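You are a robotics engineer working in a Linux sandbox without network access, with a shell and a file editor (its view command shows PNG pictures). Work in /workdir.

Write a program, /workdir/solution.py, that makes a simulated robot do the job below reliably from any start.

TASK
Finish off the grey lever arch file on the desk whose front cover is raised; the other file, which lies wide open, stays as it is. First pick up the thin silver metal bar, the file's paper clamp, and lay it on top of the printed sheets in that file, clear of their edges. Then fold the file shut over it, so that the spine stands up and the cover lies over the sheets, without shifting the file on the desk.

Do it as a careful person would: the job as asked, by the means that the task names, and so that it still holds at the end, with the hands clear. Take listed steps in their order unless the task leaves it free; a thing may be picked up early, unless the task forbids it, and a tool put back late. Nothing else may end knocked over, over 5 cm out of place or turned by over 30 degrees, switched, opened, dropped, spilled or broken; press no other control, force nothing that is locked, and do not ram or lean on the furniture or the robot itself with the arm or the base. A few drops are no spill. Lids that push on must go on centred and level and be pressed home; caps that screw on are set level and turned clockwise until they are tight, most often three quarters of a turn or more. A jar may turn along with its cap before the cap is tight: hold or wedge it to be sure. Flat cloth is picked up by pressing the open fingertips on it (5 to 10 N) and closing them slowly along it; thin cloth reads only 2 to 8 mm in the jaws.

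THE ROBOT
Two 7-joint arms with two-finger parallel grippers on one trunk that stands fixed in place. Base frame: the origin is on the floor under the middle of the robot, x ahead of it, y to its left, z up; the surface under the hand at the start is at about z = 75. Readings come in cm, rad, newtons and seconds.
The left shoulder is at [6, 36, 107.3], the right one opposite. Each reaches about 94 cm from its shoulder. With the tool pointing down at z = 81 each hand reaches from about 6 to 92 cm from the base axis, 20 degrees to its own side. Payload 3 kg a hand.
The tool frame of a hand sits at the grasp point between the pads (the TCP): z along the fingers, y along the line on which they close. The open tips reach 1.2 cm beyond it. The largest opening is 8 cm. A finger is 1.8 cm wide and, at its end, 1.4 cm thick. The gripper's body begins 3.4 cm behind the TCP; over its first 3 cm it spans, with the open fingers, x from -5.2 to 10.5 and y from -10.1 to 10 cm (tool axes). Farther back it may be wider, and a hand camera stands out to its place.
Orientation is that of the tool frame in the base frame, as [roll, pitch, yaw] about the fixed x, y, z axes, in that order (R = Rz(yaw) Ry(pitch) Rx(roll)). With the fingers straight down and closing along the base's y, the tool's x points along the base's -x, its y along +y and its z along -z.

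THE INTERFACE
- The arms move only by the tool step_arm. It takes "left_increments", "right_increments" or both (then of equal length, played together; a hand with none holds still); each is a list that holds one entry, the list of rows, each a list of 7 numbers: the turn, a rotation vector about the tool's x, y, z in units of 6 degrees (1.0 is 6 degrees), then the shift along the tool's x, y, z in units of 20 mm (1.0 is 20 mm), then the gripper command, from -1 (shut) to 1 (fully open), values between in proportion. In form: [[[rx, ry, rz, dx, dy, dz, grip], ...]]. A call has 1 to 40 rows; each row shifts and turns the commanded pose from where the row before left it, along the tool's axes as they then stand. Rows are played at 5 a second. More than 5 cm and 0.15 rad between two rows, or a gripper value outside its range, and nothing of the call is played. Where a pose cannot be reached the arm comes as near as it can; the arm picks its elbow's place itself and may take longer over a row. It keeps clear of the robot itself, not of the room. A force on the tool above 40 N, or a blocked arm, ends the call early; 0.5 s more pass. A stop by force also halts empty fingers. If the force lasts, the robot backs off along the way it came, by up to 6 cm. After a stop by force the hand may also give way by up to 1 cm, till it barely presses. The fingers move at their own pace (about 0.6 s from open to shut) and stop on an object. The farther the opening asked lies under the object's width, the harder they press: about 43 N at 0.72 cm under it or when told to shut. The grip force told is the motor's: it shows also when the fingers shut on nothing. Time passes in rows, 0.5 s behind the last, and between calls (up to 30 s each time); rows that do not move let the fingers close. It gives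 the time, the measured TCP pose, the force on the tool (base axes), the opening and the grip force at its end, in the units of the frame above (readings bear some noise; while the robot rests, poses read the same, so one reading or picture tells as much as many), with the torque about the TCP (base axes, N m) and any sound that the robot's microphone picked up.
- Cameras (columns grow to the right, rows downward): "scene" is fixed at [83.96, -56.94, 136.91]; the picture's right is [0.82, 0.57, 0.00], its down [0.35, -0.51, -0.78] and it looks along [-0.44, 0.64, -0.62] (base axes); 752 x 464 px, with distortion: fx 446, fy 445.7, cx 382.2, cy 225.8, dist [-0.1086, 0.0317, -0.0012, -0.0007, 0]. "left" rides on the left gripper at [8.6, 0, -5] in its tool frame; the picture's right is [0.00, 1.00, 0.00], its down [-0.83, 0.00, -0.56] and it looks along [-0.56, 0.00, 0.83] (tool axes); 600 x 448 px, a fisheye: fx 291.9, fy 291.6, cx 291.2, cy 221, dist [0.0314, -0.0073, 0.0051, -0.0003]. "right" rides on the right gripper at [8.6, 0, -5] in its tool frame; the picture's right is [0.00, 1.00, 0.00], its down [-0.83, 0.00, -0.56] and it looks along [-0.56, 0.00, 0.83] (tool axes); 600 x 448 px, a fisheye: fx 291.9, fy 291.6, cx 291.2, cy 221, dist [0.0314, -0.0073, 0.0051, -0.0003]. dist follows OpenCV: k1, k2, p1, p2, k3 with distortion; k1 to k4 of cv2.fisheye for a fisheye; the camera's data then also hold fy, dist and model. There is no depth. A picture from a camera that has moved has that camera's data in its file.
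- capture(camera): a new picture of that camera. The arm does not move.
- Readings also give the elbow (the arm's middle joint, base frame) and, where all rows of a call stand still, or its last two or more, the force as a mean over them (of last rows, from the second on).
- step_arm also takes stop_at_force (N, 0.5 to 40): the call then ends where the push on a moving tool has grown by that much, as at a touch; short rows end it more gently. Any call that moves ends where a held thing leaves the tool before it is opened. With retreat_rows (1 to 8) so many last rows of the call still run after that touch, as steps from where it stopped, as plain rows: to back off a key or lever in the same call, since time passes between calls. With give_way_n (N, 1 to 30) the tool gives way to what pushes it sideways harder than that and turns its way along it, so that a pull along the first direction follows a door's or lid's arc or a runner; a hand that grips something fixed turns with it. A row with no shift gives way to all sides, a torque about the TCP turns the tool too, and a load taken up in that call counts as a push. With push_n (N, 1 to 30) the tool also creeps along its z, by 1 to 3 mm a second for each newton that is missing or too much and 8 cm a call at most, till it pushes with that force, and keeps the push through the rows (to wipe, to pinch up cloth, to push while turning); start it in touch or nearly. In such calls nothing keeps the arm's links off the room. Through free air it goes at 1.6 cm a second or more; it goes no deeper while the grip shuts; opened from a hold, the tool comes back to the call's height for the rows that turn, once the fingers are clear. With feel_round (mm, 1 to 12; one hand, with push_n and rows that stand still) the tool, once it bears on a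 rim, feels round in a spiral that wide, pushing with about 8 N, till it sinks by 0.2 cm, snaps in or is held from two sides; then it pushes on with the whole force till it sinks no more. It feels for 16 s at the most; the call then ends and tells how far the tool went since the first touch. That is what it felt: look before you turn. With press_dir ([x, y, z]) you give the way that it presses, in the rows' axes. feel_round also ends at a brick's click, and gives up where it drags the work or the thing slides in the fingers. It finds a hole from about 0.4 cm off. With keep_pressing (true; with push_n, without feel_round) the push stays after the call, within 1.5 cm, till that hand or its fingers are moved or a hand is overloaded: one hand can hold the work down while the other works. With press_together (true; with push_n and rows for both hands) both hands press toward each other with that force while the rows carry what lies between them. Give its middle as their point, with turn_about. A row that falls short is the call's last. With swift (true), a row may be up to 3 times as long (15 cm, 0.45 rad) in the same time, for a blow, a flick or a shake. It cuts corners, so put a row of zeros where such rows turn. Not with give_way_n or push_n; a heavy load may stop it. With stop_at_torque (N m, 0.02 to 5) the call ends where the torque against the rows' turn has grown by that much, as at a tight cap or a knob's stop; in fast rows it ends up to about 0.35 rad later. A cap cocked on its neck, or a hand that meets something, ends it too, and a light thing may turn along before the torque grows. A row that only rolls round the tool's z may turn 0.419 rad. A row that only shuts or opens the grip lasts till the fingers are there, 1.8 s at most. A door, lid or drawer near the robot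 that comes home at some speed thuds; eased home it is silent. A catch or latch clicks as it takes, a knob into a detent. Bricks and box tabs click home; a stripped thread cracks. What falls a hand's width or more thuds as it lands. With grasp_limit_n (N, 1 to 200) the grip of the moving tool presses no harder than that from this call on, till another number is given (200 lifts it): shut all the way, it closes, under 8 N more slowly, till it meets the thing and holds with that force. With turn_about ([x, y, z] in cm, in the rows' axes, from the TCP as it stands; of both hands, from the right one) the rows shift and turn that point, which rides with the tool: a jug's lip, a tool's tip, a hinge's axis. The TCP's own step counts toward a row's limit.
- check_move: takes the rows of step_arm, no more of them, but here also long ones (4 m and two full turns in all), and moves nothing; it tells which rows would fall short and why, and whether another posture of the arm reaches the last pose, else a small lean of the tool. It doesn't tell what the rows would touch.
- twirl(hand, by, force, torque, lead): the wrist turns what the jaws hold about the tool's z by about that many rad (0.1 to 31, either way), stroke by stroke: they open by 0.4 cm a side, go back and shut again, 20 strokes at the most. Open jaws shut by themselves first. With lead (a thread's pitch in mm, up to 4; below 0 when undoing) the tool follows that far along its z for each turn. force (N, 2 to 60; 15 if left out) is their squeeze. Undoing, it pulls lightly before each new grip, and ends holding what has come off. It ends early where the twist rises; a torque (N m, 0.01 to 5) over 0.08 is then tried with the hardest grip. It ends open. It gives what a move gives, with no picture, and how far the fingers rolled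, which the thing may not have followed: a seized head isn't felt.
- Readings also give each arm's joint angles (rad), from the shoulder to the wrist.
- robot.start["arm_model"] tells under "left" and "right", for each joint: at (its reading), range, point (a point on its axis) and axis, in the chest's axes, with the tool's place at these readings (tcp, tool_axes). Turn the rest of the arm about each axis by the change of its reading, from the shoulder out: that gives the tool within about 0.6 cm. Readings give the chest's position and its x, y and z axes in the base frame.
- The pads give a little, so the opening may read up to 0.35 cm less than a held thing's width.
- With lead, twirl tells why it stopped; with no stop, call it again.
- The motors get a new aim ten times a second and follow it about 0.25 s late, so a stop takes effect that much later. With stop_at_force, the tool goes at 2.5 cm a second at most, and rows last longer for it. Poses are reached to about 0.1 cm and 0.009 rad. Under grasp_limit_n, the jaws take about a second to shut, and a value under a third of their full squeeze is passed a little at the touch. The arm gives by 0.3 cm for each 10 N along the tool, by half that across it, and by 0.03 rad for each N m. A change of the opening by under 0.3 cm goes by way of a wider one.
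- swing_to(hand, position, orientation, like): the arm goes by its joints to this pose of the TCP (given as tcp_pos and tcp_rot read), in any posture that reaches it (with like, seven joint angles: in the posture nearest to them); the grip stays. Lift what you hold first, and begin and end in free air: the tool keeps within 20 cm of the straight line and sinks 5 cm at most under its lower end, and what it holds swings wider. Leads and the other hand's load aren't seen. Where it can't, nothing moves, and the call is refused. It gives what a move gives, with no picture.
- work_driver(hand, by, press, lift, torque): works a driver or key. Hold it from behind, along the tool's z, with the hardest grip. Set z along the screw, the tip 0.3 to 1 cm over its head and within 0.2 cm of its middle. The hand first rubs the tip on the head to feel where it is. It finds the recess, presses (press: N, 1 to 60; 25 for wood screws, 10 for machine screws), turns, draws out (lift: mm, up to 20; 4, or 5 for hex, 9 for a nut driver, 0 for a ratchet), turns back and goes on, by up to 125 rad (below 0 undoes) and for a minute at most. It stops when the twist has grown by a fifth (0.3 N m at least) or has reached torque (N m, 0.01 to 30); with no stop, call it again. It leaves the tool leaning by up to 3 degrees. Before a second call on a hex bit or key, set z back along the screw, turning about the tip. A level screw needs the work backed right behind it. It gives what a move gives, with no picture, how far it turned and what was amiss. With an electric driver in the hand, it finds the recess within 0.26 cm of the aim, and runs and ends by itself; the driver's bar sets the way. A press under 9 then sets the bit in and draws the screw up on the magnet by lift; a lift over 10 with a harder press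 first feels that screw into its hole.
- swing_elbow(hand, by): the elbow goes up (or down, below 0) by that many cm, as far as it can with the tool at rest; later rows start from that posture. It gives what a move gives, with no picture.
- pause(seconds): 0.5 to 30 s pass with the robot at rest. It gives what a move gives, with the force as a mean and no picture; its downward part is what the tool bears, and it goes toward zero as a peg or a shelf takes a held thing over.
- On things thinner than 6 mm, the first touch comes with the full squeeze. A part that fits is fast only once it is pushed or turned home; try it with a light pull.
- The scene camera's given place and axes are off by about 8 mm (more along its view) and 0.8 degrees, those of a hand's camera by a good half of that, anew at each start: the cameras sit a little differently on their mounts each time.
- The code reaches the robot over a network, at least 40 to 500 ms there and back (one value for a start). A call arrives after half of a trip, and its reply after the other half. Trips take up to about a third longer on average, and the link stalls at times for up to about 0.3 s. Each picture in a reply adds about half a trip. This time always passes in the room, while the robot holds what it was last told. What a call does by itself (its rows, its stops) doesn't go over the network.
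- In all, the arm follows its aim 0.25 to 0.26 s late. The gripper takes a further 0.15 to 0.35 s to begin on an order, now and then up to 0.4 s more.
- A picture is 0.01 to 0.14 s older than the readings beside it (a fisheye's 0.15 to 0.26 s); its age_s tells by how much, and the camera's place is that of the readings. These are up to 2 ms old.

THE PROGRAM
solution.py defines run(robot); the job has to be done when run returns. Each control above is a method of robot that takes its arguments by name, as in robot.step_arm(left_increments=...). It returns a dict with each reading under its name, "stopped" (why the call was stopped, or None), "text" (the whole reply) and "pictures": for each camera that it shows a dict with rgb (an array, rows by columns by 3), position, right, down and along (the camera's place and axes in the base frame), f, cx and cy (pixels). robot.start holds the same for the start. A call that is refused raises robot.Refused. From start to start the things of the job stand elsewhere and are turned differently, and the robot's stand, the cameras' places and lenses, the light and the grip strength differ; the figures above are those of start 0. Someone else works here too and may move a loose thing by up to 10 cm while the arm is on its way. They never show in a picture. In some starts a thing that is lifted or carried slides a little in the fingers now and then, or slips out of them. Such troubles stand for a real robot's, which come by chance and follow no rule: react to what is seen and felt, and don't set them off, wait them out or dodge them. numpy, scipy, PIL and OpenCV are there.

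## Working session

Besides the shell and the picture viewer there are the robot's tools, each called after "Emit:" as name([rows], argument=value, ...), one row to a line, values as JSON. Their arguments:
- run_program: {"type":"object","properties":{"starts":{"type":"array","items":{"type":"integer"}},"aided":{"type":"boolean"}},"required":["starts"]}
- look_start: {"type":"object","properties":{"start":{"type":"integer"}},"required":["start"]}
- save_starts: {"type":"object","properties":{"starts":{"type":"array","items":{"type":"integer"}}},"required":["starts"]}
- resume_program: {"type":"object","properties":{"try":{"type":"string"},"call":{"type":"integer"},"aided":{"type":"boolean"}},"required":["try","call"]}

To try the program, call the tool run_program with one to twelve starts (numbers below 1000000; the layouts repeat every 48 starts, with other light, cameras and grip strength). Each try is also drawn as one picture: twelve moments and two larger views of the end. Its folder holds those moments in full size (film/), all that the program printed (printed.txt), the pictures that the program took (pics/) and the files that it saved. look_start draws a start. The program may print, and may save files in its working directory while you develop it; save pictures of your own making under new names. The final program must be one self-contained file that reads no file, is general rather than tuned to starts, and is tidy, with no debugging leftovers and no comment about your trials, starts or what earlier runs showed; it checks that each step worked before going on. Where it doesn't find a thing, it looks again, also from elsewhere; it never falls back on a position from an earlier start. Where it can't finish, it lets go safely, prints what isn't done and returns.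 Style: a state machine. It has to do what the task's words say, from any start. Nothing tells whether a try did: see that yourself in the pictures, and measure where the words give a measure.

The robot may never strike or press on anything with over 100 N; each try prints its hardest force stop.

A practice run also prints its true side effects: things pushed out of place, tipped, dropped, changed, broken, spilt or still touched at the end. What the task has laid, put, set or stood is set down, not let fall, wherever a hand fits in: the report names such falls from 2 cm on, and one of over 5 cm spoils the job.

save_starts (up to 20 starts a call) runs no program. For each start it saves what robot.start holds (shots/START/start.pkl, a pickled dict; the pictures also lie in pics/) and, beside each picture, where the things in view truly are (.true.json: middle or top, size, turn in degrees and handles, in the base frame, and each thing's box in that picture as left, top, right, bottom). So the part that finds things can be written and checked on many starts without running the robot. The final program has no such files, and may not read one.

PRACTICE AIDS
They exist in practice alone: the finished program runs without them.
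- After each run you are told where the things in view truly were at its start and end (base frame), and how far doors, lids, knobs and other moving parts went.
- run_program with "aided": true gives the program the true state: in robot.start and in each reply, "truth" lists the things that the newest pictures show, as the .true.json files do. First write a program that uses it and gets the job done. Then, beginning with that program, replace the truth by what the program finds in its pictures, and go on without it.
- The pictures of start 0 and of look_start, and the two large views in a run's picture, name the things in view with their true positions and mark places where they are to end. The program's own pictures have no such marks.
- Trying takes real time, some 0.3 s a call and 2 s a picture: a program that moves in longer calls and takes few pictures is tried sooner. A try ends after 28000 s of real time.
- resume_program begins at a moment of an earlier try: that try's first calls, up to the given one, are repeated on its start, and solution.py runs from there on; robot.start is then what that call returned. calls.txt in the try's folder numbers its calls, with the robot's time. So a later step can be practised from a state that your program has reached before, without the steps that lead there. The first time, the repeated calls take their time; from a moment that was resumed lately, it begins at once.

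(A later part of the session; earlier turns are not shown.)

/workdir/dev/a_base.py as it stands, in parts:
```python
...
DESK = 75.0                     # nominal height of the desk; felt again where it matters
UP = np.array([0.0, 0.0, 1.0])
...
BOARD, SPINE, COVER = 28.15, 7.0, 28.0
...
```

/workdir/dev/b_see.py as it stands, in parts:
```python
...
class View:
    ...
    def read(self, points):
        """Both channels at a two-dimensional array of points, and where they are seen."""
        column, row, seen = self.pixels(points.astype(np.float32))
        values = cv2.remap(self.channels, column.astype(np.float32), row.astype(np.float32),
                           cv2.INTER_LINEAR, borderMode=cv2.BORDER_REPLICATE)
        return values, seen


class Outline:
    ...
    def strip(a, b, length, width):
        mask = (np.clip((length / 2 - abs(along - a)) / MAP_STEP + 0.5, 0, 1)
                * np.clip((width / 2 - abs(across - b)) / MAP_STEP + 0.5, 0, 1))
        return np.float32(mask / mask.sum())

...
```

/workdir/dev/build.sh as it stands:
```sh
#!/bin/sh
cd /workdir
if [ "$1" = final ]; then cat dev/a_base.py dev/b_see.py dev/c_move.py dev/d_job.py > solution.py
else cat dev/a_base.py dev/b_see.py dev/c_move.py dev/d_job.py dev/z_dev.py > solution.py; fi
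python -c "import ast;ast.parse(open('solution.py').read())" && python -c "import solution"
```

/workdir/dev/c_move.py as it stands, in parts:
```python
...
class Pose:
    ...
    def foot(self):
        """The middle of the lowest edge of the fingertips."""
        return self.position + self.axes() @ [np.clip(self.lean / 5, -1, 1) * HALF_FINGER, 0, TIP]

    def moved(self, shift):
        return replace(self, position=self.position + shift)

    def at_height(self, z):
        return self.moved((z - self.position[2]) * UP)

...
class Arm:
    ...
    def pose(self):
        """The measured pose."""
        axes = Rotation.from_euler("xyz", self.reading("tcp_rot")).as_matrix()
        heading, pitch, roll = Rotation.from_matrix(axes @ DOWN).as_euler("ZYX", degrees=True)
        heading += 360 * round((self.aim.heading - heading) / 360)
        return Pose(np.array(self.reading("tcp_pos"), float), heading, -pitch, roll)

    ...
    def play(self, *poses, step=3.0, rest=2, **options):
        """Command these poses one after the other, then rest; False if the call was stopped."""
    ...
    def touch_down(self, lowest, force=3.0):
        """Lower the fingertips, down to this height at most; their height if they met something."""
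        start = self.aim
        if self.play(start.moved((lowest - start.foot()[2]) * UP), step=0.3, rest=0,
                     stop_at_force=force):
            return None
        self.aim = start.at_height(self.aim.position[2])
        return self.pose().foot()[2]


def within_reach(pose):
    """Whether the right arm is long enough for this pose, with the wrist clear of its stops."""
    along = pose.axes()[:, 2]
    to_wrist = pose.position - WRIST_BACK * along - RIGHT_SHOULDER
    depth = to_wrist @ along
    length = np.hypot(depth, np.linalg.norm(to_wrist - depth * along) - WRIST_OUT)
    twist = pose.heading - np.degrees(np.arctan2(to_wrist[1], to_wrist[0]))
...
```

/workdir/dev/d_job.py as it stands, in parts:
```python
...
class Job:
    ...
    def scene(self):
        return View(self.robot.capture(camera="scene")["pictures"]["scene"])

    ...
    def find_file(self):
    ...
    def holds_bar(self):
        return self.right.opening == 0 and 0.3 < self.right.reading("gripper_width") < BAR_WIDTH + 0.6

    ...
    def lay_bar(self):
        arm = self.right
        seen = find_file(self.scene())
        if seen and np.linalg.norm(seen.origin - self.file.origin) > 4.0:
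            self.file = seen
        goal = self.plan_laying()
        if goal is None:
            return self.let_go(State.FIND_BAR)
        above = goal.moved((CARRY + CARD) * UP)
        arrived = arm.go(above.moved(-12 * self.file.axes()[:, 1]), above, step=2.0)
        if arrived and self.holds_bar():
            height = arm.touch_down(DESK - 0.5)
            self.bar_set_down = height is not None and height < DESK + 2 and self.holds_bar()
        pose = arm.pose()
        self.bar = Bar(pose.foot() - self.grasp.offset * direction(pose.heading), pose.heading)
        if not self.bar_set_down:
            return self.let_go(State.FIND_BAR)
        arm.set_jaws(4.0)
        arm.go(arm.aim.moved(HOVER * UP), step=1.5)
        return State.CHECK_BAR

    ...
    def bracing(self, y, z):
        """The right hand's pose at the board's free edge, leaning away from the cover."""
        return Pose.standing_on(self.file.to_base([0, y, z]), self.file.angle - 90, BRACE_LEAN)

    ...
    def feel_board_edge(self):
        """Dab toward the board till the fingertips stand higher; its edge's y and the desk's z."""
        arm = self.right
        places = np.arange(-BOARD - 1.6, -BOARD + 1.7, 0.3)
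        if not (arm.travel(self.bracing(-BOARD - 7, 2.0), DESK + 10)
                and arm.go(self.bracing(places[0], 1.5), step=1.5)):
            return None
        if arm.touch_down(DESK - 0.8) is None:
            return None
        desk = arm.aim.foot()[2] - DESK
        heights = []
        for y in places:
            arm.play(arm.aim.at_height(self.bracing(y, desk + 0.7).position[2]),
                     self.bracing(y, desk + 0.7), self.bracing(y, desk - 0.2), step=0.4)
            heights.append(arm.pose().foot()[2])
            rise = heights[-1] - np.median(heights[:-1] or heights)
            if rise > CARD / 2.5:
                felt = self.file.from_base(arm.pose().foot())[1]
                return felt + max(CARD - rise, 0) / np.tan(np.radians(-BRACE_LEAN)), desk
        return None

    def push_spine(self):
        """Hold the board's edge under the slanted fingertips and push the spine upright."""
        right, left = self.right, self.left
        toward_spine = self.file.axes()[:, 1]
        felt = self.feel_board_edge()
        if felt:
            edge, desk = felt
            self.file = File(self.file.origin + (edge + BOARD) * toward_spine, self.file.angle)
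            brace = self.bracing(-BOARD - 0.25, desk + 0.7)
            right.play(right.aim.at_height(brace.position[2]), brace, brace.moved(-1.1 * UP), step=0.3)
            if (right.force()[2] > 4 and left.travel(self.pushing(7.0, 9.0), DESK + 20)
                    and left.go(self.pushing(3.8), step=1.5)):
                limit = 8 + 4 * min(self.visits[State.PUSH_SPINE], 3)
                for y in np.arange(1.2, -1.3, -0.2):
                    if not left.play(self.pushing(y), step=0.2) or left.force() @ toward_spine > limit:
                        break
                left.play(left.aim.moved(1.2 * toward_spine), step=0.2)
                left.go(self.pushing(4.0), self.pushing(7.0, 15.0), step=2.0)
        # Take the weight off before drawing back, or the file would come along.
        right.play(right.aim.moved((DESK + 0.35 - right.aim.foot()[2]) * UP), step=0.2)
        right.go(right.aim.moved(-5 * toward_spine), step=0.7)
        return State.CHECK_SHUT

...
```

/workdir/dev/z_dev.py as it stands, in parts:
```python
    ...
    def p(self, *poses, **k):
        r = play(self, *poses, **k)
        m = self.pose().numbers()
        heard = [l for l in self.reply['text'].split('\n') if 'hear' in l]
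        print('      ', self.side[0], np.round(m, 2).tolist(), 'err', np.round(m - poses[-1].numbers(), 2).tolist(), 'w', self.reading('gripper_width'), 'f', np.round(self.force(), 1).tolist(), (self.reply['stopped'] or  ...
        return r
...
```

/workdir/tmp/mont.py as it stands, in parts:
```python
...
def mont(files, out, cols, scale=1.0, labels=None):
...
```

```bash
cd /workdir && python - <<'EOF'
s=open('dev/d_job.py').read()
s=s.replace('''        seen = find_file(self.scene())
        if seen and np.linalg.norm(seen.origin - self.file.origin) > 4.0:
            self.file = seen
''','')
s=s.replace('''            arm.play(arm.aim.at_height(self.bracing(y, desk + 0.7).position[2]),
                     self.bracing(y, desk + 0.7), self.bracing(y, desk - 0.2), step=0.4)
''','''            arm.dab(self.bracing(y, desk), depth=0.2)
''')
s=s.replace('''            brace = self.bracing(-BOARD - 0.25, desk + 0.7)
            right.play(right.aim.at_height(brace.position[2]), brace, brace.moved(-1.1 * UP), step=0.3)
''','''            right.dab(self.bracing(-BOARD - 0.25, desk), depth=0.4)
''')
s=s.replace("self.bar_set_down = height is not None and height < DESK + 2 and self.holds_bar()","self.bar_set_down = height is not None and height < DESK + 1.2 and self.holds_bar()")
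open('dev/d_job.py','w').write(s)
s=open('dev/c_move.py').read()
s=s.replace('''start.foot()[2]) * UP), step=0.3, rest=0,''','''start.foot()[2]) * UP), step=0.16, rest=0,''')
s=s.replace('''        return self.pose().foot()[2]

''','''        return self.pose().foot()[2]

    def dab(self, pose, depth):
        """Hop over to a pose on the desk and slowly press by aiming this much below it."""
        above = pose.moved(0.7 * UP)
        sinking = [pose.moved(height * UP) for height in np.arange(0.4, -depth - 0.05, -0.1)]
        self.play(self.aim.at_height(above.position[2]), above, *sinking, step=0.4)

''',1)
open('dev/c_move.py','w').write(s)
EOF
dev/build.sh
cat > dev/sum.py <<'EOF'
import sys,glob,re
for d in sorted(glob.glob(f'runs/{sys.argv[1]}_start*'),key=lambda d:int(d.split('start')[1])):
    out=[]
    for l in open(d+'/log.txt'):
        t=l.split()
        if l.startswith('=='): out.append('|'+t[1])
        elif t and t[0]=='fit_bar': out.append('b'+t[-1][1:])
        elif t and t[0]=='fit_file': out.append(t[1][0]+t[-1][1:])
        elif t and t[0]=='plan_grasp':
            m=re.search(r'heading=np.float64\(([-\d.]+)\), lean=(-?\d+).*offset=([-\d.]+), opening=([\d.]+)',l); out.append('G(%s)'%','.join(m.groups()) if m else 'G None')
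        elif t and t[0]=='feel_board_edge': m=re.search(r'-\d+\.\d\d',l); out.append('edge'+(m.group(0) if m else ' None'))
        elif 'stopped' in l or 'hear' in l or 'left the' in l:
            z=l.split(',')[2].strip()
            out.append('T'+z if 'as was asked' in l or 'changed by' in l else '!!'+l[l.index(' w '):].strip()[:150])
    print(d.split('/')[1],' '.join(out))
EOF
python dev/sum.py 011 | cut -c1-420
```

```text
011_start1 |find_file r.61 r.66 |find_bar b.18 b.69 |pick_bar G(46.0,20,-4.0,4.4) b.69 G(46.0,10,0.0,4.4) b.71 G(46.0,0,0.0,4.4) b.71 T76.23 |lay_bar r.58 T76.65 |check_bar r.66 b.48 |lower_cover |check_cover r.22 l.51 |push_spine T76.52 edge-27.87 |check_shut T78.7
011_start2 |find_file r.63 r.64 |find_bar b.74 |pick_bar G(-17.0,0,0.0,4.4) b.75 T76.25 |lay_bar r.66 T77.01 |check_bar r.64 b.54 |lower_cover |check_cover r.20 l.51 |push_spine T76.53 edge-28.12 |check_shut T78.75
011_start3 |find_file r.65 r.64 |find_bar b.21 b.73 |pick_bar G(-13.0,20,0.0,4.4) b.67 T76.46 |lay_bar r.57 T76.87 |check_bar r.65 b.61 |lower_cover |check_cover r.21 l.49 |push_spine T76.51 edge-28.11 |check_shut T78.83
011_start5 |find_file r.59 r.62 |find_bar b.20 b.70 |pick_bar G(146.0,-40,0.0,6.4) b.46 G(125.0,-40,0.0,5.4) b.63 G(126.0,-20,0.0,5.4) b.70 G(112.0,-30,2.0,4.4) b.68 T76.51 |lay_bar r.44 T78.39 |check_bar r.64 b.45 |lower_cover |check_cover r.21 l.49 |push_spine T76.53 !!w 7.99 f [0.4, 0.5, 1.4] stopped in row 7 (right hand): the force on the tool passed its limit at 40 N (the readings are from after the edge-28.25 |
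011_start23 |find_file r.63 r.64 |find_bar b.31 |pick_bar G(32.0,0,0.0,4.4) b.72 G(32.0,20,0.0,4.4) b.65 T76.48 |lay_bar r.30 T76.85 |check_bar r.64 b.59 |lower_cover |check_cover r.22 l.48 |push_spine T76.52 edge-27.41 |check_shut T78.81
011_start32 |find_file r.60 r.65 |find_bar b.18 b.75 |pick_bar G(218.0,-40,0.0,7.4) b.73 T76.52 |lay_bar r.38 T77.28 |check_bar r.59 b.49 |lower_cover |check_cover r.20 l.51 |push_spine T76.51 edge-28.50 |check_shut T78.7
```

Emit:
run_program(starts=[4,6,7,8,9,10,11,12])

```text
start 4: the program ran to its end; ended at 157 s after 60 calls; force stops 0; side effects: none; picture: runs/012_start4/film.png
truly, at the start (base frame, cm): paper compressor bar middle [69.5, -41.6, 75.2], turned -45.0 degrees; voucher file posts top [62.0, 1.2, 75.3], turned -90.0 degrees; voucher file spine middle [62.4, 19.6, 75.1], turned to 0.0 degrees (shut 90.0, open 0.0); voucher file cover middle [62.0, 18.7, 88.7], turned to 108.0 degrees (shut 101.0, open 0.0); voucher file arches middle [62.0, 13.6, 78.7], turned to -0.0 degrees (shut 0.0, open 25.0); voucher file lever middle [58.9, 12.1, 76.8], turned to -0.0 degrees (shut 0.0, open 68.0); voucher file middle [62.0, 1.9, 77.6], turned -90.0 degrees; compressor bar far jaw middle [70.2, -40.9, 75.6], slid to 0.06 (shut 0.0, open -0.2); compressor bar near jaw middle [68.7, -42.4, 75.6], slid to 0.06 (shut 0.0, open -0.2); cash voucher middle [61.9, 2.2, 75.3], its own corners [[47.0, 11.7, 75.3], [47.1, -9.3, 75.3], [76.8, -9.2, 75.3], [76.7, 11.8, 75.3]], 100% lying open; cash voucher middle [62.2, 2.3, 75.3], its own corners [[47.5, 12.0, 75.3], [47.2, -9.0, 75.3], [76.9, -9.4, 75.3], [77.2, 11.6, 75.3]], 100% lying open; cash voucher middle [62.5, 2.0, 75.4], its own corners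 [[47.9, 11.7, 75.3], [47.6, -9.3, 75.3], [77.3, -9.7, 75.3], [77.6, 11.3, 75.3]], 100% lying open
truly, at the end (base frame, cm): paper compressor bar middle [62.0, -0.6, 75.6], turned -90.0 degrees; voucher file posts top [61.9, 1.4, 75.3], turned -90.0 degrees; voucher file spine middle [62.4, 16.3, 78.7], turned to 91.0 degrees (shut 90.0, open 0.0); voucher file cover middle [61.9, 2.3, 78.8], turned to 102.5 degrees (shut 101.0, open 0.0); voucher file arches middle [62.0, 13.8, 78.7], turned to -0.0 degrees (shut 0.0, open 25.0); compressor bar far jaw middle [63.1, -0.6, 75.9], slid to 0.06 (shut 0.0, open -0.2); compressor bar near jaw middle [61.0, -0.6, 75.9], slid to 0.06 (shut 0.0, open -0.2); cash voucher middle [62.4, 2.2, 75.4], its own corners [[47.8, 12.0, 75.3], [47.4, -9.0, 75.3], [77.1, -9.6, 75.3], [77.5, 11.4, 75.3]], 100% lying open; cash voucher middle [62.1, 2.4, 75.3], its own corners [[47.4, 12.3, 75.3], [47.0, -8.7, 75.3], [76.7, -9.4, 75.3], [77.1, 11.6, 75.3]], 100% lying open; cash voucher middle [61.8, 2.4, 75.3], its own corners [[47.0, 11.9, 75.3], [46.9, -9.1, 75.3], [76.6, -9.1, 75.3], [76.7, 11.9, 75.3]], 100% lying open; voucher file middle [61.9, 2.2, 77.6], turned -90.0 degrees
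truly, parts that move: voucher file spine turns from 90 (shut) to 0 (open) degrees: 0 at the start, 0 to 91 on the way, 91 at the end; voucher file cover turns from 101 (shut) to 0 (open) degrees: 108 at the start, 101 to 108 on the way, 102.5 at the end; voucher file arches turns from 0 (shut) to 25 (open) degrees: -0 at the start, -0 to -0 on the way, -0 at the end; voucher file lever turns from 0 (shut) to 68 (open) degrees: -0 at the start, -0 to -0 on the way, -0 at the end; compressor bar far jaw slides from 0 (shut) to -2 (open) mm: 0.6 at the start, 0.6 to 0.6 on the way, 0.6 at the end; compressor bar near jaw slides from 0 (shut) to -2 (open) mm: 0.6 at the start, 0.6 to 0.6 on the way, 0.6 at the end; top desk pedestal drawer slides from 0 (shut) to 455 (open) mm: 0 at the start, 0 to 0 on the way, 0 at the end
find_file find_bar pick_bar lay_bar check_bar lower_cover check_cover push_spine check_shut | Done.

start 6: the program ran to its end; ended at 167 s after 67 calls; force stops 0; side effects: none; picture: runs/012_start6/film.png
truly, at the start (base frame, cm): paper compressor bar middle [73.6, -32.3, 75.2], turned -142.0 degrees; voucher file posts top [62.0, 6.2, 75.3], turned -90.0 degrees; voucher file spine middle [62.4, 24.6, 75.1], turned to 0.0 degrees (shut 90.0, open 0.0); voucher file cover middle [62.0, 23.7, 88.7], turned to 108.0 degrees (shut 101.0, open 0.0); voucher file arches middle [62.0, 18.6, 78.7], turned to -0.0 degrees (shut 0.0, open 25.0); voucher file lever middle [58.9, 17.1, 76.8], turned to -0.0 degrees (shut 0.0, open 68.0); voucher file middle [62.0, 6.9, 77.6], turned -90.0 degrees; compressor bar near jaw middle [72.9, -31.5, 75.6], slid to 0.06 (shut 0.0, open -0.2); cash voucher middle [62.2, 7.3, 75.3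], its own corners [[47.5, 17.0, 75.3], [47.2, -4.0, 75.3], [76.9, -4.4, 75.3], [77.2, 16.6, 75.3]], 100% lying open; cash voucher middle [61.9, 7.2, 75.3], its own corners [[47.0, 16.7, 75.3], [47.1, -4.3, 75.3], [76.8, -4.2, 75.3], [76.7, 16.8, 75.3]], 100% lying open; cash voucher middle [62.5, 7.0, 75.4], its own corners [[47.9, 16.7, 75.3], [47.6, -4.3, 75.3], [77.3, -4.7, 75.3], [77.6, 16.3, 75.3]], 100% lying open; compressor bar far jaw middle [74.2, -33.2, 75.6], slid to 0.06 (shut 0.0, open -0.2)
truly, at the end (base frame, cm): voucher file posts top [62.0, 6.5, 75.3], turned -90.0 degrees; voucher file spine middle [62.5, 21.4, 78.7], turned to 91.0 degrees (shut 90.0, open 0.0); voucher file cover middle [62.0, 7.4, 78.8], turned to 102.5 degrees (shut 101.0, open 0.0); voucher file arches middle [62.1, 19.0, 78.7], turned to -0.0 degrees (shut 0.0, open 25.0); cash voucher middle [62.5, 7.3, 75.4], its own corners [[47.9, 17.1, 75.3], [47.5, -3.9, 75.3], [77.2, -4.5, 75.3], [77.6, 16.5, 75.3]], 100% lying open; voucher file middle [62.0, 7.3, 77.6], turned -90.0 degrees
truly, parts that move: voucher file spine turns from 90 (shut) to 0 (open) degrees: 0 at the start, 0 to 91 on the way, 91 at the end; voucher file cover turns from 101 (shut) to 0 (open) degrees: 108 at the start, 101 to 108 on the way, 102.5 at the end; voucher file arches turns from 0 (shut) to 25 (open) degrees: -0 at the start, -0 to -0 on the way, -0 at the end; voucher file lever turns from 0 (shut) to 68 (open) degrees: -0 at the start, -0 to -0 on the way, -0 at the end; compressor bar near jaw slides from 0 (shut) to -2 (open) mm: 0.6 at the start, 0.6 to 0.6 on the way, 0.6 at the end; compressor bar far jaw slides from 0 (shut) to -2 (open) mm: 0.6 at the start, 0.6 to 0.6 on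 the way, 0.6 at the end; top desk pedestal drawer slides from 0 (shut) to 455 (open) mm: 0 at the start, 0 to 0 on the way, 0 at the end
find_file find_bar pick_bar lay_bar check_bar lower_cover check_cover push_spine check_shut | Done.

start 7: the program ran to its end; ended at 260 s after 107 calls; force stops 0; side effects: none; picture: runs/012_start7/film.png
truly, at the start (base frame, cm): paper compressor bar middle [61.4, -37.1, 75.2], turned 54.0 degrees; voucher file posts top [62.0, 1.2, 75.3], turned -90.0 degrees; voucher file spine middle [62.4, 19.6, 75.1], turned to 0.0 degrees (shut 90.0, open 0.0); voucher file cover middle [62.0, 18.7, 88.7], turned to 108.0 degrees (shut 101.0, open 0.0); compressor bar far jaw middle [60.5, -36.5, 75.6], slid to 0.06 (shut 0.0, open -0.2); compressor bar near jaw middle [62.3, -37.7, 75.6], slid to 0.06 (shut 0.0, open -0.2); voucher file arches middle [62.0, 13.6, 78.7], turned to -0.0 degrees (shut 0.0, open 25.0); voucher file lever middle [58.9, 12.1, 76.8], turned to -0.0 degrees (shut 0.0, open 68.0); cash voucher middle [62.5, 2.0, 75.4], its own corners [[47.9, 11.7, 75.3], [47.6, -9.3, 75.3], [77.3, -9.7, 75.3], [77.6, 11.3, 75.3]], 100% lying open; cash voucher middle [61.9, 2.2, 75.3], its own corners [[47.0, 11.7, 75.3], [47.1, -9.3, 75.3], [76.8, -9.2, 75.3], [76.7, 11.8, 75.3]], 100% lying open; cash voucher middle [62.2, 2.3, 75.3], its own corners [[47.5, 12.0, 75.3], [47.2, -9.0, 75.3], [76.9, -9.4, 75.3], [77.2, 11.6, 75.3]], 100% lying open; voucher file middle [62.0, 1.9, 77.6], turned -90.0 degrees
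truly, at the end (base frame, cm): paper compressor bar middle [61.5, -1.1, 75.6], turned 81.0 degrees; voucher file posts top [62.0, 1.3, 75.3], turned -90.0 degrees; voucher file spine middle [62.5, 16.2, 78.7], turned to 91.0 degrees (shut 90.0, open 0.0); voucher file cover middle [62.0, 2.2, 78.8], turned to 102.5 degrees (shut 101.0, open 0.0); voucher file arches middle [62.1, 13.7, 78.7], turned to -0.0 degrees (shut 0.0, open 25.0); compressor bar near jaw middle [62.5, -1.3, 75.9], slid to 0.06 (shut 0.0, open -0.2); compressor bar far jaw middle [60.4, -1.0, 75.9], slid to 0.06 (shut 0.0, open -0.2); cash voucher middle [62.5, 2.2, 75.4], its own corners [[48.0, 11.9, 75.3], [47.6, -9.1, 75.3], [77.2, -9.6, 75.3], [77.6, 11.4, 75.3]], 100% lying open; cash voucher middle [62.2, 2.4, 75.3], its own corners [[47.6, 12.2, 75.3], [47.1, -8.8, 75.3], [76.8, -9.4, 75.3], [77.3, 11.6, 75.3]], 100% lying open; cash voucher middle [62.0, 2.4, 75.3], its own corners [[47.1, 11.9, 75.3], [47.1, -9.1, 75.3], [76.8, -9.1, 75.3], [76.8, 11.9, 75.3]], 100% lying open; voucher file middle [62.0, 2.1, 77.6], turned -90.0 degrees
truly, parts that move: voucher file spine turns from 90 (shut) to 0 (open) degrees: 0 at the start, 0 to 91 on the way, 91 at the end; voucher file cover turns from 101 (shut) to 0 (open) degrees: 108 at the start, 101.6 to 108 on the way, 102.5 at the end; compressor bar far jaw slides from 0 (shut) to -2 (open) mm: 0.6 at the start, 0.6 to 0.6 on the way, 0.6 at the end; compressor bar near jaw slides from 0 (shut) to -2 (open) mm: 0.6 at the start, 0.6 to 0.6 on the way, 0.6 at the end; voucher file arches turns from 0 (shut) to 25 (open) degrees: -0 at the start, -0 to -0 on the way, -0 at the end; voucher file lever turns from 0 (shut) to 68 (open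) degrees: -0 at the start, -0 to -0 on the way, -0 at the end; top desk pedestal drawer slides from 0 (shut) to 455 (open) mm: 0 at the start, 0 to 0 on the way, 0 at the end
find_file find_bar pick_bar find_bar pick_bar lay_bar find_bar pick_bar lay_bar find_bar pick_bar lay_bar check_bar lower_cover check_cover push_spine check_shut | Done.

start 8: the program ran to its end; ended at 158 s after 62 calls; force stops 0; side effects: none; picture: runs/012_start8/film.png
truly, at the start (base frame, cm): paper compressor bar middle [74.6, -21.1, 75.2], turned -47.0 degrees; voucher file posts top [47.0, -8.8, 75.3], turned -90.0 degrees; voucher file spine middle [47.4, 9.6, 75.1], turned to 0.0 degrees (shut 90.0, open 0.0); voucher file cover middle [47.0, 8.7, 88.7], turned to 108.0 degrees (shut 101.0, open 0.0); voucher file lower eyelet spring middle [46.8, 11.9, 78.9], slid to 0.0 (shut 0.0, open 0.2); voucher file arches middle [47.0, 3.6, 78.7], turned to -0.0 degrees (shut 0.0, open 25.0); cash voucher middle [47.5, -8.0, 75.4], its own corners [[32.9, 1.7, 75.3], [32.6, -19.2, 75.3], [62.3, -19.7, 75.3], [62.6, 1.3, 75.3]], 100% lying open; cash voucher middle [47.2, -7.7, 75.3], its own corners [[32.5, 2.0, 75.3], [32.2, -19.0, 75.3], [61.9, -19.4, 75.3], [62.2, 1.6, 75.3]], 100% lying open; cash voucher middle [46.9, -7.8, 75.3], its own corners [[32.0, 1.7, 75.3], [32.1, -19.3, 75.3], [61.8, -19.2, 75.3], [61.7, 1.8, 75.3]], 100% lying open; voucher file middle [47.0, -8.1, 77.6], turned -90.0 degrees; voucher file lever middle [43.9, 2.1, 76.8], turned to -0.0 degrees (shut 0.0, open 68.0); lower front tray link middle [92.7, 22.9, 82.5], turned to 0.0 degrees (shut 0.0, open 39.0); compressor bar near jaw middle [73.8, -21.8, 75.6], slid to 0.06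 (shut 0.0, open -0.2); compressor bar far jaw middle [75.4, -20.4, 75.6], slid to 0.06 (shut 0.0, open -0.2); upper front tray link middle [100.1, 22.8, 91.4], turned to 0.0 degrees (shut 0.0, open 39.0); three-tier letter tray middle [96.8, 22.9, 78.4], turned -91.0 degrees
truly, at the end (base frame, cm): voucher file posts top [47.1, -8.8, 75.3], turned -90.0 degrees; voucher file spine middle [47.5, 6.0, 78.7], turned to 91.2 degrees (shut 90.0, open 0.0); voucher file cover middle [47.1, -8.0, 78.8], turned to 102.4 degrees (shut 101.0, open 0.0); voucher file lower eyelet spring middle [46.9, 2.1, 81.2], slid to 0.0 (shut 0.0, open 0.2); voucher file arches middle [47.1, 3.6, 78.7], turned to -0.0 degrees (shut 0.0, open 25.0); cash voucher middle [47.6, -7.9, 75.4], its own corners [[33.0, 1.9, 75.3], [32.6, -19.1, 75.3], [62.3, -19.7, 75.3], [62.7, 1.3, 75.3]], 100% lying open; voucher file middle [47.1, -8.1, 77.6], turned -90.0 degrees
truly, parts that move: voucher file spine turns from 90 (shut) to 0 (open) degrees: 0 at the start, 0 to 91.2 on the way, 91.2 at the end; voucher file cover turns from 101 (shut) to 0 (open) degrees: 108 at the start, 101.6 to 108 on the way, 102.4 at the end; voucher file lower eyelet spring slides from 0 (shut) to 2 (open) mm: 0 at the start, 0 to 0.7 on the way, 0 at the end; voucher file arches turns from 0 (shut) to 25 (open) degrees: -0 at the start, -0 to -0 on the way, -0 at the end; voucher file lever turns from 0 (shut) to 68 (open) degrees: -0 at the start, -0 to -0 on the way, -0 at the end; lower front tray link turns from 0 (shut) to 39 (open) degrees: 0 at the start, 0 to 0 on the way, 0 at the end; compressor bar near jaw slides from 0 (shut) to -2 (open) mm: 0.6 at the start, 0.6 to 0.6 on the way, 0.6 at the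 end; compressor bar far jaw slides from 0 (shut) to -2 (open) mm: 0.6 at the start, 0.6 to 0.6 on the way, 0.6 at the end
find_file find_bar pick_bar lay_bar check_bar lower_cover check_cover push_spine check_shut | Done.

start 9: the program ran to its end; ended at 168 s after 63 calls; force stops 0; side effects: none; picture: runs/012_start9/film.png
truly, at the start (base frame, cm): paper compressor bar middle [68.3, -30.6, 75.2], turned 65.0 degrees; voucher file posts top [62.0, 6.2, 75.3], turned -90.0 degrees; voucher file spine middle [62.4, 24.6, 75.1], turned to 0.0 degrees (shut 90.0, open 0.0); voucher file cover middle [62.0, 23.7, 88.7], turned to 108.0 degrees (shut 101.0, open 0.0); voucher file lower eyelet spring middle [61.8, 26.9, 78.9], slid to 0.0 (shut 0.0, open 0.2); voucher file upper eyelet spring middle [62.2, 26.9, 78.9], slid to -0.0 (shut 0.0, open 0.2); voucher file arches middle [62.0, 18.6, 78.7], turned to -0.0 degrees (shut 0.0, open 25.0); compressor bar far jaw middle [67.3, -30.1, 75.6], slid to 0.06 (shut 0.0, open -0.2); compressor bar near jaw middle [69.3, -31.1, 75.6], slid to 0.06 (shut 0.0, open -0.2); cash voucher middle [62.5, 7.1, 75.4], its own corners [[47.9, 16.8, 75.3], [47.6, -4.2, 75.3], [77.3, -4.7, 75.3], [77.6, 16.3, 75.3]], 100% lying open; cash voucher middle [62.2, 7.3, 75.3], its own corners [[47.5, 17.1, 75.3], [47.2, -3.9, 75.3], [76.9, -4.4, 75.3], [77.2, 16.6, 75.3]], 100% lying open; cash voucher middle [61.9, 7.2, 75.3], its own corners [[47.0, 16.7, 75.3], [47.1, -4.3, 75.3], [76.8, -4.2, 75.3], [76.7, 16.8, 75.3]], 100% lying open; voucher file lever middle [58.9, 17.1, 76.8], turned to -0.0 degrees (shut 0.0, open 68.0); voucher file middle [62.0, 7.0, 77.6], turned -90.0 degrees
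truly, at the end (base frame, cm): paper compressor bar middle [62.1, 4.6, 75.6], turned 90.0 degrees; voucher file posts top [62.1, 6.5, 75.3], turned -90.0 degrees; voucher file spine middle [62.5, 21.3, 78.7], turned to 91.0 degrees (shut 90.0, open 0.0); voucher file cover middle [62.1, 7.3, 78.8], turned to 102.5 degrees (shut 101.0, open 0.0); voucher file arches middle [62.2, 18.9, 78.7], turned to -0.0 degrees (shut 0.0, open 25.0); compressor bar near jaw middle [63.2, 4.6, 75.9], slid to 0.06 (shut 0.0, open -0.2); compressor bar far jaw middle [61.1, 4.6, 75.9], slid to 0.06 (shut 0.0, open -0.2); cash voucher middle [62.6, 7.2, 75.4], its own corners [[48.0, 17.0, 75.3], [47.6, -4.0, 75.3], [77.2, -4.6, 75.3], [77.7, 16.4, 75.3]], 100% lying open; cash voucher middle [62.2, 7.5, 75.3], its own corners [[47.6, 17.3, 75.3], [47.1, -3.7, 75.3], [76.8, -4.4, 75.3], [77.3, 16.6, 75.3]], 100% lying open; cash voucher middle [62.0, 7.4, 75.3], its own corners [[47.2, 17.0, 75.3], [47.1, -4.0, 75.3], [76.8, -4.1, 75.3], [76.9, 16.9, 75.3]], 100% lying open; voucher file middle [62.1, 7.2, 77.6], turned -90.0 degrees
truly, parts that move: voucher file spine turns from 90 (shut) to 0 (open) degrees: 0 at the start, 0 to 91 on the way, 91 at the end; voucher file cover turns from 101 (shut) to 0 (open) degrees: 108 at the start, 101.7 to 108 on the way, 102.5 at the end; voucher file lower eyelet spring slides from 0 (shut) to 2 (open) mm: 0 at the start, 0 to 0 on the way, 0 at the end; voucher file upper eyelet spring slides from 0 (shut) to 2 (open) mm: -0 at the start, -0 to -0 on the way, -0 at the end; voucher file arches turns from 0 (shut) to 25 (open) degrees: -0 at the start, -0 to -0 on the way, -0 at the end; compressor bar far jaw slides from 0 (shut) to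 -2 (open) mm: 0.6 at the start, 0.6 to 0.6 on the way, 0.6 at the end; compressor bar near jaw slides from 0 (shut) to -2 (open) mm: 0.6 at the start, 0.6 to 0.6 on the way, 0.6 at the end; voucher file lever turns from 0 (shut) to 68 (open) degrees: -0 at the start, -0 to -0 on the way, -0 at the end
find_file find_bar pick_bar lay_bar check_bar lower_cover check_cover push_spine check_shut | Done.

start 10: the program ran to its end; ended at 163 s after 68 calls; force stops 0; side effects: none; picture: runs/012_start10/film.png
truly, at the start (base frame, cm): paper compressor bar middle [48.4, -16.1, 75.2], turned 44.0 degrees; voucher file posts top [52.0, 6.2, 75.3], turned -90.0 degrees; voucher file spine middle [52.4, 24.6, 75.1], turned to 0.0 degrees (shut 90.0, open 0.0); voucher file cover middle [52.0, 23.7, 88.7], turned to 108.0 degrees (shut 101.0, open 0.0); compressor bar far jaw middle [47.7, -15.3, 75.6], slid to 0.06 (shut 0.0, open -0.2); compressor bar near jaw middle [49.1, -16.9, 75.6], slid to 0.06 (shut 0.0, open -0.2); voucher file arches middle [52.0, 18.6, 78.7], turned to -0.0 degrees (shut 0.0, open 25.0); cash voucher middle [51.9, 7.2, 75.3], its own corners [[37.0, 16.7, 75.3], [37.1, -4.3, 75.3], [66.8, -4.2, 75.3], [66.7, 16.8, 75.3]], 100% lying open; cash voucher middle [52.2, 7.3, 75.3], its own corners [[37.5, 17.1, 75.3], [37.2, -3.9, 75.3], [66.9, -4.4, 75.3], [67.2, 16.6, 75.3]], 100% lying open; cash voucher middle [52.5, 7.1, 75.4], its own corners [[37.9, 16.8, 75.3], [37.6, -4.2, 75.3], [67.3, -4.7, 75.3], [67.6, 16.3, 75.3]], 100% lying open; voucher file middle [52.0, 7.0, 77.6], turned -90.0 degrees; voucher file lever middle [48.9, 17.1, 76.8], turned to -0.0 degrees (shut 0.0, open 68.0)
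truly, at the end (base frame, cm): paper compressor bar middle [51.5, 4.1, 75.6], turned 89.0 degrees; voucher file posts top [52.1, 6.2, 75.3], turned -90.0 degrees; voucher file spine middle [52.6, 20.9, 78.7], turned to 92.7 degrees (shut 90.0, open 0.0); voucher file cover middle [52.1, 6.9, 78.8], turned to 100.8 degrees (shut 101.0, open 0.0); voucher file arches middle [52.2, 18.6, 78.7], turned to -0.0 degrees (shut 0.0, open 25.0); voucher file middle [52.1, 6.9, 77.6], turned -90.0 degrees
truly, parts that move: voucher file spine turns from 90 (shut) to 0 (open) degrees: 0 at the start, 0 to 92.7 on the way, 92.7 at the end; voucher file cover turns from 101 (shut) to 0 (open) degrees: 108 at the start, 100.8 to 108 on the way, 100.8 at the end; compressor bar far jaw slides from 0 (shut) to -2 (open) mm: 0.6 at the start, 0.6 to 0.6 on the way, 0.6 at the end; compressor bar near jaw slides from 0 (shut) to -2 (open) mm: 0.6 at the start, 0.6 to 0.6 on the way, 0.6 at the end; voucher file arches turns from 0 (shut) to 25 (open) degrees: -0 at the start, -0 to -0 on the way, -0 at the end; voucher file lever turns from 0 (shut) to 68 (open) degrees: -0 at the start, -0 to -0 on the way, -0 at the end; top desk pedestal drawer slides from 0 (shut) to 455 (open) mm: 0 at the start, 0 to 0 on the way, 0 at the end
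find_file find_bar pick_bar find_bar pick_bar lay_bar check_bar lower_cover check_cover push_spine check_shut | Done.

start 11: the program ran to its end; ended at 156 s after 60 calls; force stops 0; side effects: none; picture: runs/012_start11/film.png
truly, at the start (base frame, cm): paper compressor bar middle [81.6, -16.4, 75.2], turned 80.0 degrees; voucher file posts top [52.0, -3.8, 75.3], turned -90.0 degrees; voucher file spine middle [52.4, 14.6, 75.1], turned to 0.0 degrees (shut 90.0, open 0.0); voucher file cover middle [52.0, 13.7, 88.7], turned to 108.0 degrees (shut 101.0, open 0.0); voucher file arches middle [52.0, 8.6, 78.7], turned to -0.0 degrees (shut 0.0, open 25.0); voucher file lever middle [48.9, 7.1, 76.8], turned to -0.0 degrees (shut 0.0, open 68.0); cash voucher middle [52.5, -3.0, 75.4], its own corners [[37.9, 6.7, 75.3], [37.6, -14.2, 75.3], [67.3, -14.7, 75.3], [67.6, 6.3, 75.3]], 100% lying open; cash voucher middle [52.2, -2.7, 75.3], its own corners [[37.5, 7.0, 75.3], [37.2, -14.0, 75.3], [66.9, -14.4, 75.3], [67.2, 6.6, 75.3]], 100% lying open; cash voucher middle [51.9, -2.8, 75.3], its own corners [[37.0, 6.7, 75.3], [37.1, -14.3, 75.3], [66.8, -14.2, 75.3], [66.7, 6.8, 75.3]], 100% lying open; voucher file middle [52.0, -3.1, 77.6], turned -90.0 degrees; compressor bar far jaw middle [80.6, -16.2, 75.6], slid to 0.06 (shut 0.0, open -0.2); compressor bar near jaw middle [82.6, -16.6, 75.6], slid to 0.06 (shut 0.0, open -0.2)
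truly, at the end (base frame, cm): voucher file posts top [52.0, -3.5, 75.3], turned -90.0 degrees; voucher file spine middle [52.3, 11.3, 78.7], turned to 91.0 degrees (shut 90.0, open 0.0); voucher file cover middle [52.0, -2.7, 78.8], turned to 102.5 degrees (shut 101.0, open 0.0); voucher file arches middle [52.0, 8.9, 78.7], turned to -0.0 degrees (shut 0.0, open 25.0); cash voucher middle [52.5, -2.7, 75.4], its own corners [[37.9, 7.0, 75.3], [37.6, -14.0, 75.3], [67.3, -14.4, 75.3], [67.6, 6.6, 75.3]], 100% lying open; voucher file middle [52.0, -2.8, 77.6], turned -90.0 degrees
truly, parts that move: voucher file spine turns from 90 (shut) to 0 (open) degrees: 0 at the start, 0 to 91 on the way, 91 at the end; voucher file cover turns from 101 (shut) to 0 (open) degrees: 108 at the start, 101.5 to 108 on the way, 102.5 at the end; voucher file arches turns from 0 (shut) to 25 (open) degrees: -0 at the start, -0 to -0 on the way, -0 at the end; voucher file lever turns from 0 (shut) to 68 (open) degrees: -0 at the start, -0 to -0 on the way, -0 at the end; compressor bar far jaw slides from 0 (shut) to -2 (open) mm: 0.6 at the start, 0.6 to 0.6 on the way, 0.6 at the end; compressor bar near jaw slides from 0 (shut) to -2 (open) mm: 0.6 at the start, 0.6 to 0.6 on the way, 0.6 at the end; bill file spine turns from 90 (shut) to 0 (open) degrees: 0 at the start, 0 to 0 on the way, 0 at the end; bill file arches turns from 0 (shut) to 25 (open) degrees: -0 at the start, -0 to -0 on the way, -0 at the end
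find_file find_bar pick_bar lay_bar check_bar lower_cover check_cover push_spine check_shut | Done.

start 12: the program ran to its end; ended at 191 s after 76 calls; force stops 0; side effects: none; picture: runs/012_start12/film.png
truly, at the start (base frame, cm): paper compressor bar middle [53.9, -28.9, 75.2], turned 170.0 degrees; voucher file posts top [57.0, 1.2, 75.3], turned -90.0 degrees; voucher file spine middle [57.4, 19.6, 75.1], turned to 0.0 degrees (shut 90.0, open 0.0); voucher file cover middle [57.0, 18.7, 88.7], turned to 108.0 degrees (shut 101.0, open 0.0); compressor bar near jaw middle [54.1, -27.9, 75.6], slid to 0.06 (shut 0.0, open -0.2); voucher file arches middle [57.0, 13.6, 78.7], turned to -0.0 degrees (shut 0.0, open 25.0); compressor bar far jaw middle [53.7, -30.0, 75.6], slid to 0.06 (shut 0.0, open -0.2); voucher file lever middle [53.9, 12.1, 76.8], turned to -0.0 degrees (shut 0.0, open 68.0); cash voucher middle [57.5, 2.0, 75.4], its own corners [[42.9, 11.7, 75.3], [42.6, -9.3, 75.3], [72.3, -9.7, 75.3], [72.6, 11.3, 75.3]], 100% lying open; cash voucher middle [56.9, 2.2, 75.3], its own corners [[42.0, 11.7, 75.3], [42.1, -9.3, 75.3], [71.8, -9.2, 75.3], [71.7, 11.8, 75.3]], 100% lying open; cash voucher middle [57.2, 2.3, 75.3], its own corners [[42.5, 12.0, 75.3], [42.2, -9.0, 75.3], [71.9, -9.4, 75.3], [72.2, 11.6, 75.3]], 100% lying open; voucher file middle [57.0, 1.9, 77.6], turned -90.0 degrees
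truly, at the end (base frame, cm): voucher file posts top [57.1, 1.2, 75.3], turned -91.0 degrees; voucher file spine middle [57.6, 16.0, 78.7], turned to 92.0 degrees (shut 90.0, open 0.0); voucher file cover middle [57.1, 2.0, 78.8], turned to 101.5 degrees (shut 101.0, open 0.0); voucher file arches middle [57.2, 13.6, 78.7], turned to -0.0 degrees (shut 0.0, open 25.0); voucher file middle [57.1, 2.0, 77.6], turned -91.0 degrees
truly, parts that move: voucher file spine turns from 90 (shut) to 0 (open) degrees: 0 at the start, 0 to 92 on the way, 92 at the end; voucher file cover turns from 101 (shut) to 0 (open) degrees: 108 at the start, 101.5 to 108 on the way, 101.5 at the end; compressor bar near jaw slides from 0 (shut) to -2 (open) mm: 0.6 at the start, 0.6 to 0.6 on the way, 0.6 at the end; voucher file arches turns from 0 (shut) to 25 (open) degrees: -0 at the start, -0 to -0 on the way, -0 at the end; compressor bar far jaw slides from 0 (shut) to -2 (open) mm: 0.6 at the start, 0.6 to 0.6 on the way, 0.6 at the end; voucher file lever turns from 0 (shut) to 68 (open) degrees: -0 at the start, -0 to -0 on the way, -0 at the end; top desk pedestal drawer slides from 0 (shut) to 455 (open) mm: 0 at the start, 0 to 0 on the way, 0 at the end
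find_file find_bar pick_bar find_bar pick_bar lay_bar check_bar lower_cover check_cover push_spine check_shut | Done.
```

```bash
cd /workdir && python dev/sum.py 012
```

```text
012_start4 |find_file r.59 r.64 |find_bar b.55 |pick_bar G(45.0,0,0.0,4.4) b.77 T76.25 |lay_bar T76.66 |check_bar r.64 b.57 |lower_cover |check_cover r.18 l.50 |push_spine T76.52 edge-28.29 |check_shut T78.76
012_start6 |find_file r.63 r.64 |find_bar b.71 |pick_bar G(-52.0,0,0.0,4.4) b.58 G(-24.0,0,0.0,4.4) b.71 G(-24.0,0,0.0,4.4) b.73 T76.25 |lay_bar T76.65 |check_bar r.64 b.58 |lower_cover |check_cover r.21 l.50 |push_spine T76.54 edge-28.25 |check_shut T78.73
012_start7 |find_file r.59 r.64 |find_bar b.76 |pick_bar G(-36.0,0,0.0,4.4) b.74 T76.22 |find_bar b.77 |pick_bar G(-38.0,0,0.0,4.4) b.73 T76.24 |lay_bar !!w 0.0 f [0.4, 0.6, -0.8] stopped in row 19 (right hand): the held thing left the tool; the commanded pose is now the measured one |find_bar b.36 |pick_bar G(-1.0,0,0.0,4.4) b.42 T76.49 |lay_bar !!w 0.0 f [0.1, 1.0, -0.4] stopped in row 8 (right hand): the held thing left the tool; the commanded pose is now the measured one |find_bar b.37 |pick_bar G(-1.0,0,0.0,4.4) b.45 G(-3.0,0,0.0,4.4) b.44 T76.46 |lay_bar T76.9 |check_bar r.65 b.59 |lower_cover |check_cover r.17 l.49 |push_spine T76.55 edge-27.93 |check_shut T78.74
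012_start8 |find_file r.43 r.66 |find_bar b.69 |pick_bar G(43.0,0,0.0,4.4) b.72 T76.23 |lay_bar T77.2 |check_bar r.65 b.51 |lower_cover |check_cover r.17 l.50 |push_spine T76.54 edge-28.05 |check_shut T78.83
012_start9 |find_file r.61 r.64 |find_bar b.74 |pick_bar G(-25.0,0,0.0,4.4) b.77 G(-23.0,0,0.0,4.4) b.72 T76.25 |lay_bar T77.04 |check_bar r.65 b.52 |lower_cover |check_cover r.20 l.50 |push_spine T76.51 edge-28.34 |check_shut T78.71
012_start10 |find_file r.59 r.65 |find_bar b.66 |pick_bar G(-46.0,0,0.0,4.4) b.20 |find_bar b.75 |pick_bar G(-48.0,0,0.0,4.4) b.75 T76.25 |lay_bar T76.65 |check_bar r.64 b.54 |lower_cover |check_cover r.21 l.49 |push_spine T76.53 edge-28.11 |check_shut T78.9
012_start11 |find_file r.64 r.66 |find_bar b.68 |pick_bar G(-10.0,0,0.0,4.4) b.67 T76.24 |lay_bar T77.1 |check_bar r.66 b.51 |lower_cover |check_cover r.21 l.47 |push_spine T76.51 edge-28.73 |check_shut T78.76
012_start12 |find_file r.66 r.65 |find_bar b.74 |pick_bar G(80.0,0,0.0,4.4) b.65 T76.24 !!w 0.02 f [-0.1, 0.1, -0.4] stopped in row 5 (right hand): the held thing left the tool; the commanded pose is now the measured one |find_bar b.75 |pick_bar G(80.0,0,0.0,4.4) b.61 T76.24 |lay_bar T76.91 |check_bar r.64 b.52 |lower_cover |check_cover r.22 l.47 |push_spine T76.52 edge-27.97 |check_shut T78.83
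```

```bash
cd /workdir && sed -n 10,62p runs/012_start7/log.txt | cut -c1-150 | grep -v plan_; python - <<'EOF'
import pickle,sys,numpy as np
sys.path.insert(0,'tmp'); from mont import mont
V=pickle.load(open('runs/012_start7/views.pkl','rb'))
mont([np.ascontiguousarray(p['rgb'][...,::-1]) for p,h in V[3:12]],'tmp/m1.png',3,0.75,list(range(3,12)))
EOF
```

```text
   fit_bar [ 61.8 -37.2] 144.0 score 0.76
== pick_bar t 15.2
       r [61.66, -37.07, 80.09, -36.07, -0.11, -0.03] err [-0.14, 0.13, -0.11, -0.07, -0.11, -0.03] w 4.4 f [0.3, -0.2, -0.3]  
   fit_bar [ 61.45 -37.55] 144.0 score 0.74
       r [61.31, -37.41, 80.1, -36.07, -0.11, -0.03] err [-0.14, 0.14, -0.1, -0.07, -0.11, -0.03] w 4.4 f [-0.1, 0.0, 0.4]  
       r [61.45, -37.54, 76.22, -36.07, -0.11, -0.03] err [0.0, 0.01, 0.82, -0.07, -0.11, -0.03] w 4.4 f [1.3, -0.3, -0.3] stopped in row 27 (right ha
       r [61.44, -37.54, 76.35, -36.07, -0.11, -0.03] err [-0.01, 0.01, 0.05, -0.07, -0.11, -0.03] w 4.4 f [-0.1, 0.4, -0.3]  
       r [61.44, -37.54, 76.34, -36.07, -0.11, -0.03] err [-0.01, 0.01, 0.04, -0.07, -0.11, -0.03] w 1.39 f [0.0, 0.3, 0.1]  
       r [61.43, -37.56, 79.39, -36.07, -0.11, -0.03] err [-0.02, -0.01, 0.09, -0.07, -0.11, -0.03] w 0.0 f [-0.4, 0.2, -0.2]  
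       r [61.44, -37.56, 79.38, -36.07, -0.11, -0.03] err [-0.01, -0.01, 0.08, -0.07, -0.11, -0.03] w 4.0 f [-0.1, -0.0, 0.2]  
       r [61.42, -37.58, 83.34, -36.07, -0.11, -0.03] err [-0.03, -0.03, 0.04, -0.07, -0.11, -0.03] w 4.0 f [-0.2, -0.1, 0.0]  
== find_bar t 37.8
       r [61.43, -37.58, 83.33, -36.07, -0.11, -0.03] err [-0.02, -0.03, 0.03, -0.07, -0.11, -0.03] w 8.02 f [-0.1, -0.0, -0.1]  
       r [55.4, -37.65, 95.02, -0.02, -0.0, 0.21] err [-0.05, -0.13, 0.02, -0.02, -0.0, 0.21] w 8.02 f [-0.0, -0.2, 0.1]  
   fit_bar [ 61.6 -37.7] 142.0 score 0.77
== pick_bar t 42.7
       r [61.5, -37.73, 80.32, -38.08, 0.11, 0.21] err [-0.1, -0.03, 0.12, -0.08, 0.11, 0.21] w 4.41 f [0.1, -0.0, -0.4]  
   fit_bar [ 61.1 -37.9] 142.0 score 0.73
       r [61.03, -37.91, 80.24, -38.08, 0.11, 0.21] err [-0.07, -0.01, 0.04, -0.08, 0.11, 0.21] w 4.41 f [0.2, -0.1, -0.2]  
       r [61.19, -37.99, 76.24, -37.96, 0.11, 0.09] err [0.09, -0.09, 0.84, 0.04, 0.11, 0.09] w 4.41 f [0.4, -0.7, 0.3] stopped in row 27 (right hand)
       r [61.08, -37.95, 76.33, -37.96, 0.11, 0.21] err [-0.02, -0.05, 0.01, 0.04, 0.11, 0.21] w 4.41 f [0.4, -0.2, 0.1]  
       r [61.08, -37.95, 76.34, -37.96, 0.11, 0.21] err [-0.02, -0.05, 0.02, 0.04, 0.11, 0.21] w 1.4 f [-0.0, -0.2, -0.1]  
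       r [61.01, -37.89, 79.31, -38.08, 0.11, 0.21] err [-0.09, 0.01, -0.01, -0.08, 0.11, 0.21] w 1.4 f [-0.2, 0.1, 0.1]  
== lay_bar t 61.1
       r [62.42, -4.98, 79.48, -0.49, 0.23, 0.09] err [0.14, -3.83, 0.01, -0.24, 0.23, 0.09] w 0.0 f [0.4, 0.6, -0.8] stopped in row 19 (right hand): 
       r [62.41, -5.07, 79.47, -0.61, 0.23, -0.03] err [-0.01, -0.09, -0.01, -0.36, 0.23, -0.03] w 4.02 f [0.1, 0.2, 0.2]  
       r [62.41, -5.04, 83.51, -0.61, 0.23, 0.09] err [-0.01, -0.06, 0.03, -0.36, 0.23, 0.09] w 4.02 f [-0.3, -0.1, 0.1]  
== find_bar t 69.5
       r [62.42, -5.05, 83.5, -0.61, 0.23, 0.09] err [0.0, -0.07, 0.02, -0.36, 0.23, 0.09] w 8.0 f [0.1, 0.0, -0.1]  
       r [56.21, -5.01, 94.91, -0.61, 0.23, -0.03] err [-0.17, -0.06, -0.09, -0.61, 0.23, -0.03] w 8.0 f [-0.5, 0.2, 0.2]  
   fit_bar [ 62.38 -14.88] -1.0 score 0.36
== pick_bar t 74.2
       r [62.39, -14.97, 80.18, -1.41, 0.17, -0.03] err [0.01, -0.09, -0.02, -0.41, 0.17, -0.03] w 4.4 f [0.1, 0.3, -0.4]  
   fit_bar [ 62.33 -14.93] -1.0 score 0.42
       r [62.39, -15.08, 80.16, -1.41, 0.17, -0.03] err [0.06, -0.15, -0.04, -0.41, 0.17, -0.03] w 4.4 f [-0.3, -0.3, -0.1]  
       r [62.3, -15.07, 76.49, -1.41, 0.11, -0.03] err [-0.03, -0.14, 1.09, -0.41, 0.11, -0.03] w 4.4 f [0.5, -0.3, 0.1] stopped in row 25 (right hand
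       r [62.3, -15.06, 76.49, -1.41, 0.17, -0.03] err [-0.03, -0.13, -0.08, -0.41, 0.17, -0.03] w 4.4 f [-0.1, -0.5, 0.3]  
       r [62.29, -15.06, 76.54, -1.41, 0.17, -0.03] err [-0.04, -0.13, -0.03, -0.41, 0.17, -0.03] w 0.93 f [-0.2, -0.1, 0.4]  
       r [62.32, -15.11, 79.61, -1.41, 0.17, -0.03] err [-0.01, -0.18, 0.04, -0.41, 0.17, -0.03] w 0.93 f [0.2, -0.1, -0.1]  
== lay_bar t 91.7
       r [62.22, -3.38, 79.61, -0.78, 0.11, -0.03] err [-0.06, -2.23, 0.14, -0.53, 0.11, -0.03] w 0.0 f [0.1, 1.0, -0.4] stopped in row 8 (right hand)
       r [62.26, -3.58, 79.63, -0.89, 0.11, -0.03] err [0.04, -0.2, 0.02, -0.64, 0.11, -0.03] w 3.99 f [-0.1, 0.0, 0.0]  
       r [62.34, -3.65, 83.71, -0.89, 0.11, -0.03] err [0.12, -0.27, 0.1, -0.64, 0.11, -0.03] w 3.99 f [0.1, 0.2, 0.2]  
== find_bar t 97.8
       r [62.34, -3.64, 83.71, -0.89, 0.11, -0.03] err [0.12, -0.26, 0.1, -0.64, 0.11, -0.03] w 7.99 f [0.2, -0.0, -0.1]  
       r [56.42, -4.25, 94.86, -0.89, 0.11, -0.03] err [0.22, -0.13, -0.14, -0.89, 0.11, -0.03] w 7.99 f [-0.2, 0.5, -0.1]  
   fit_bar [ 63.4  -15.08] -1.0 score 0.37
== pick_bar t 102.5
```

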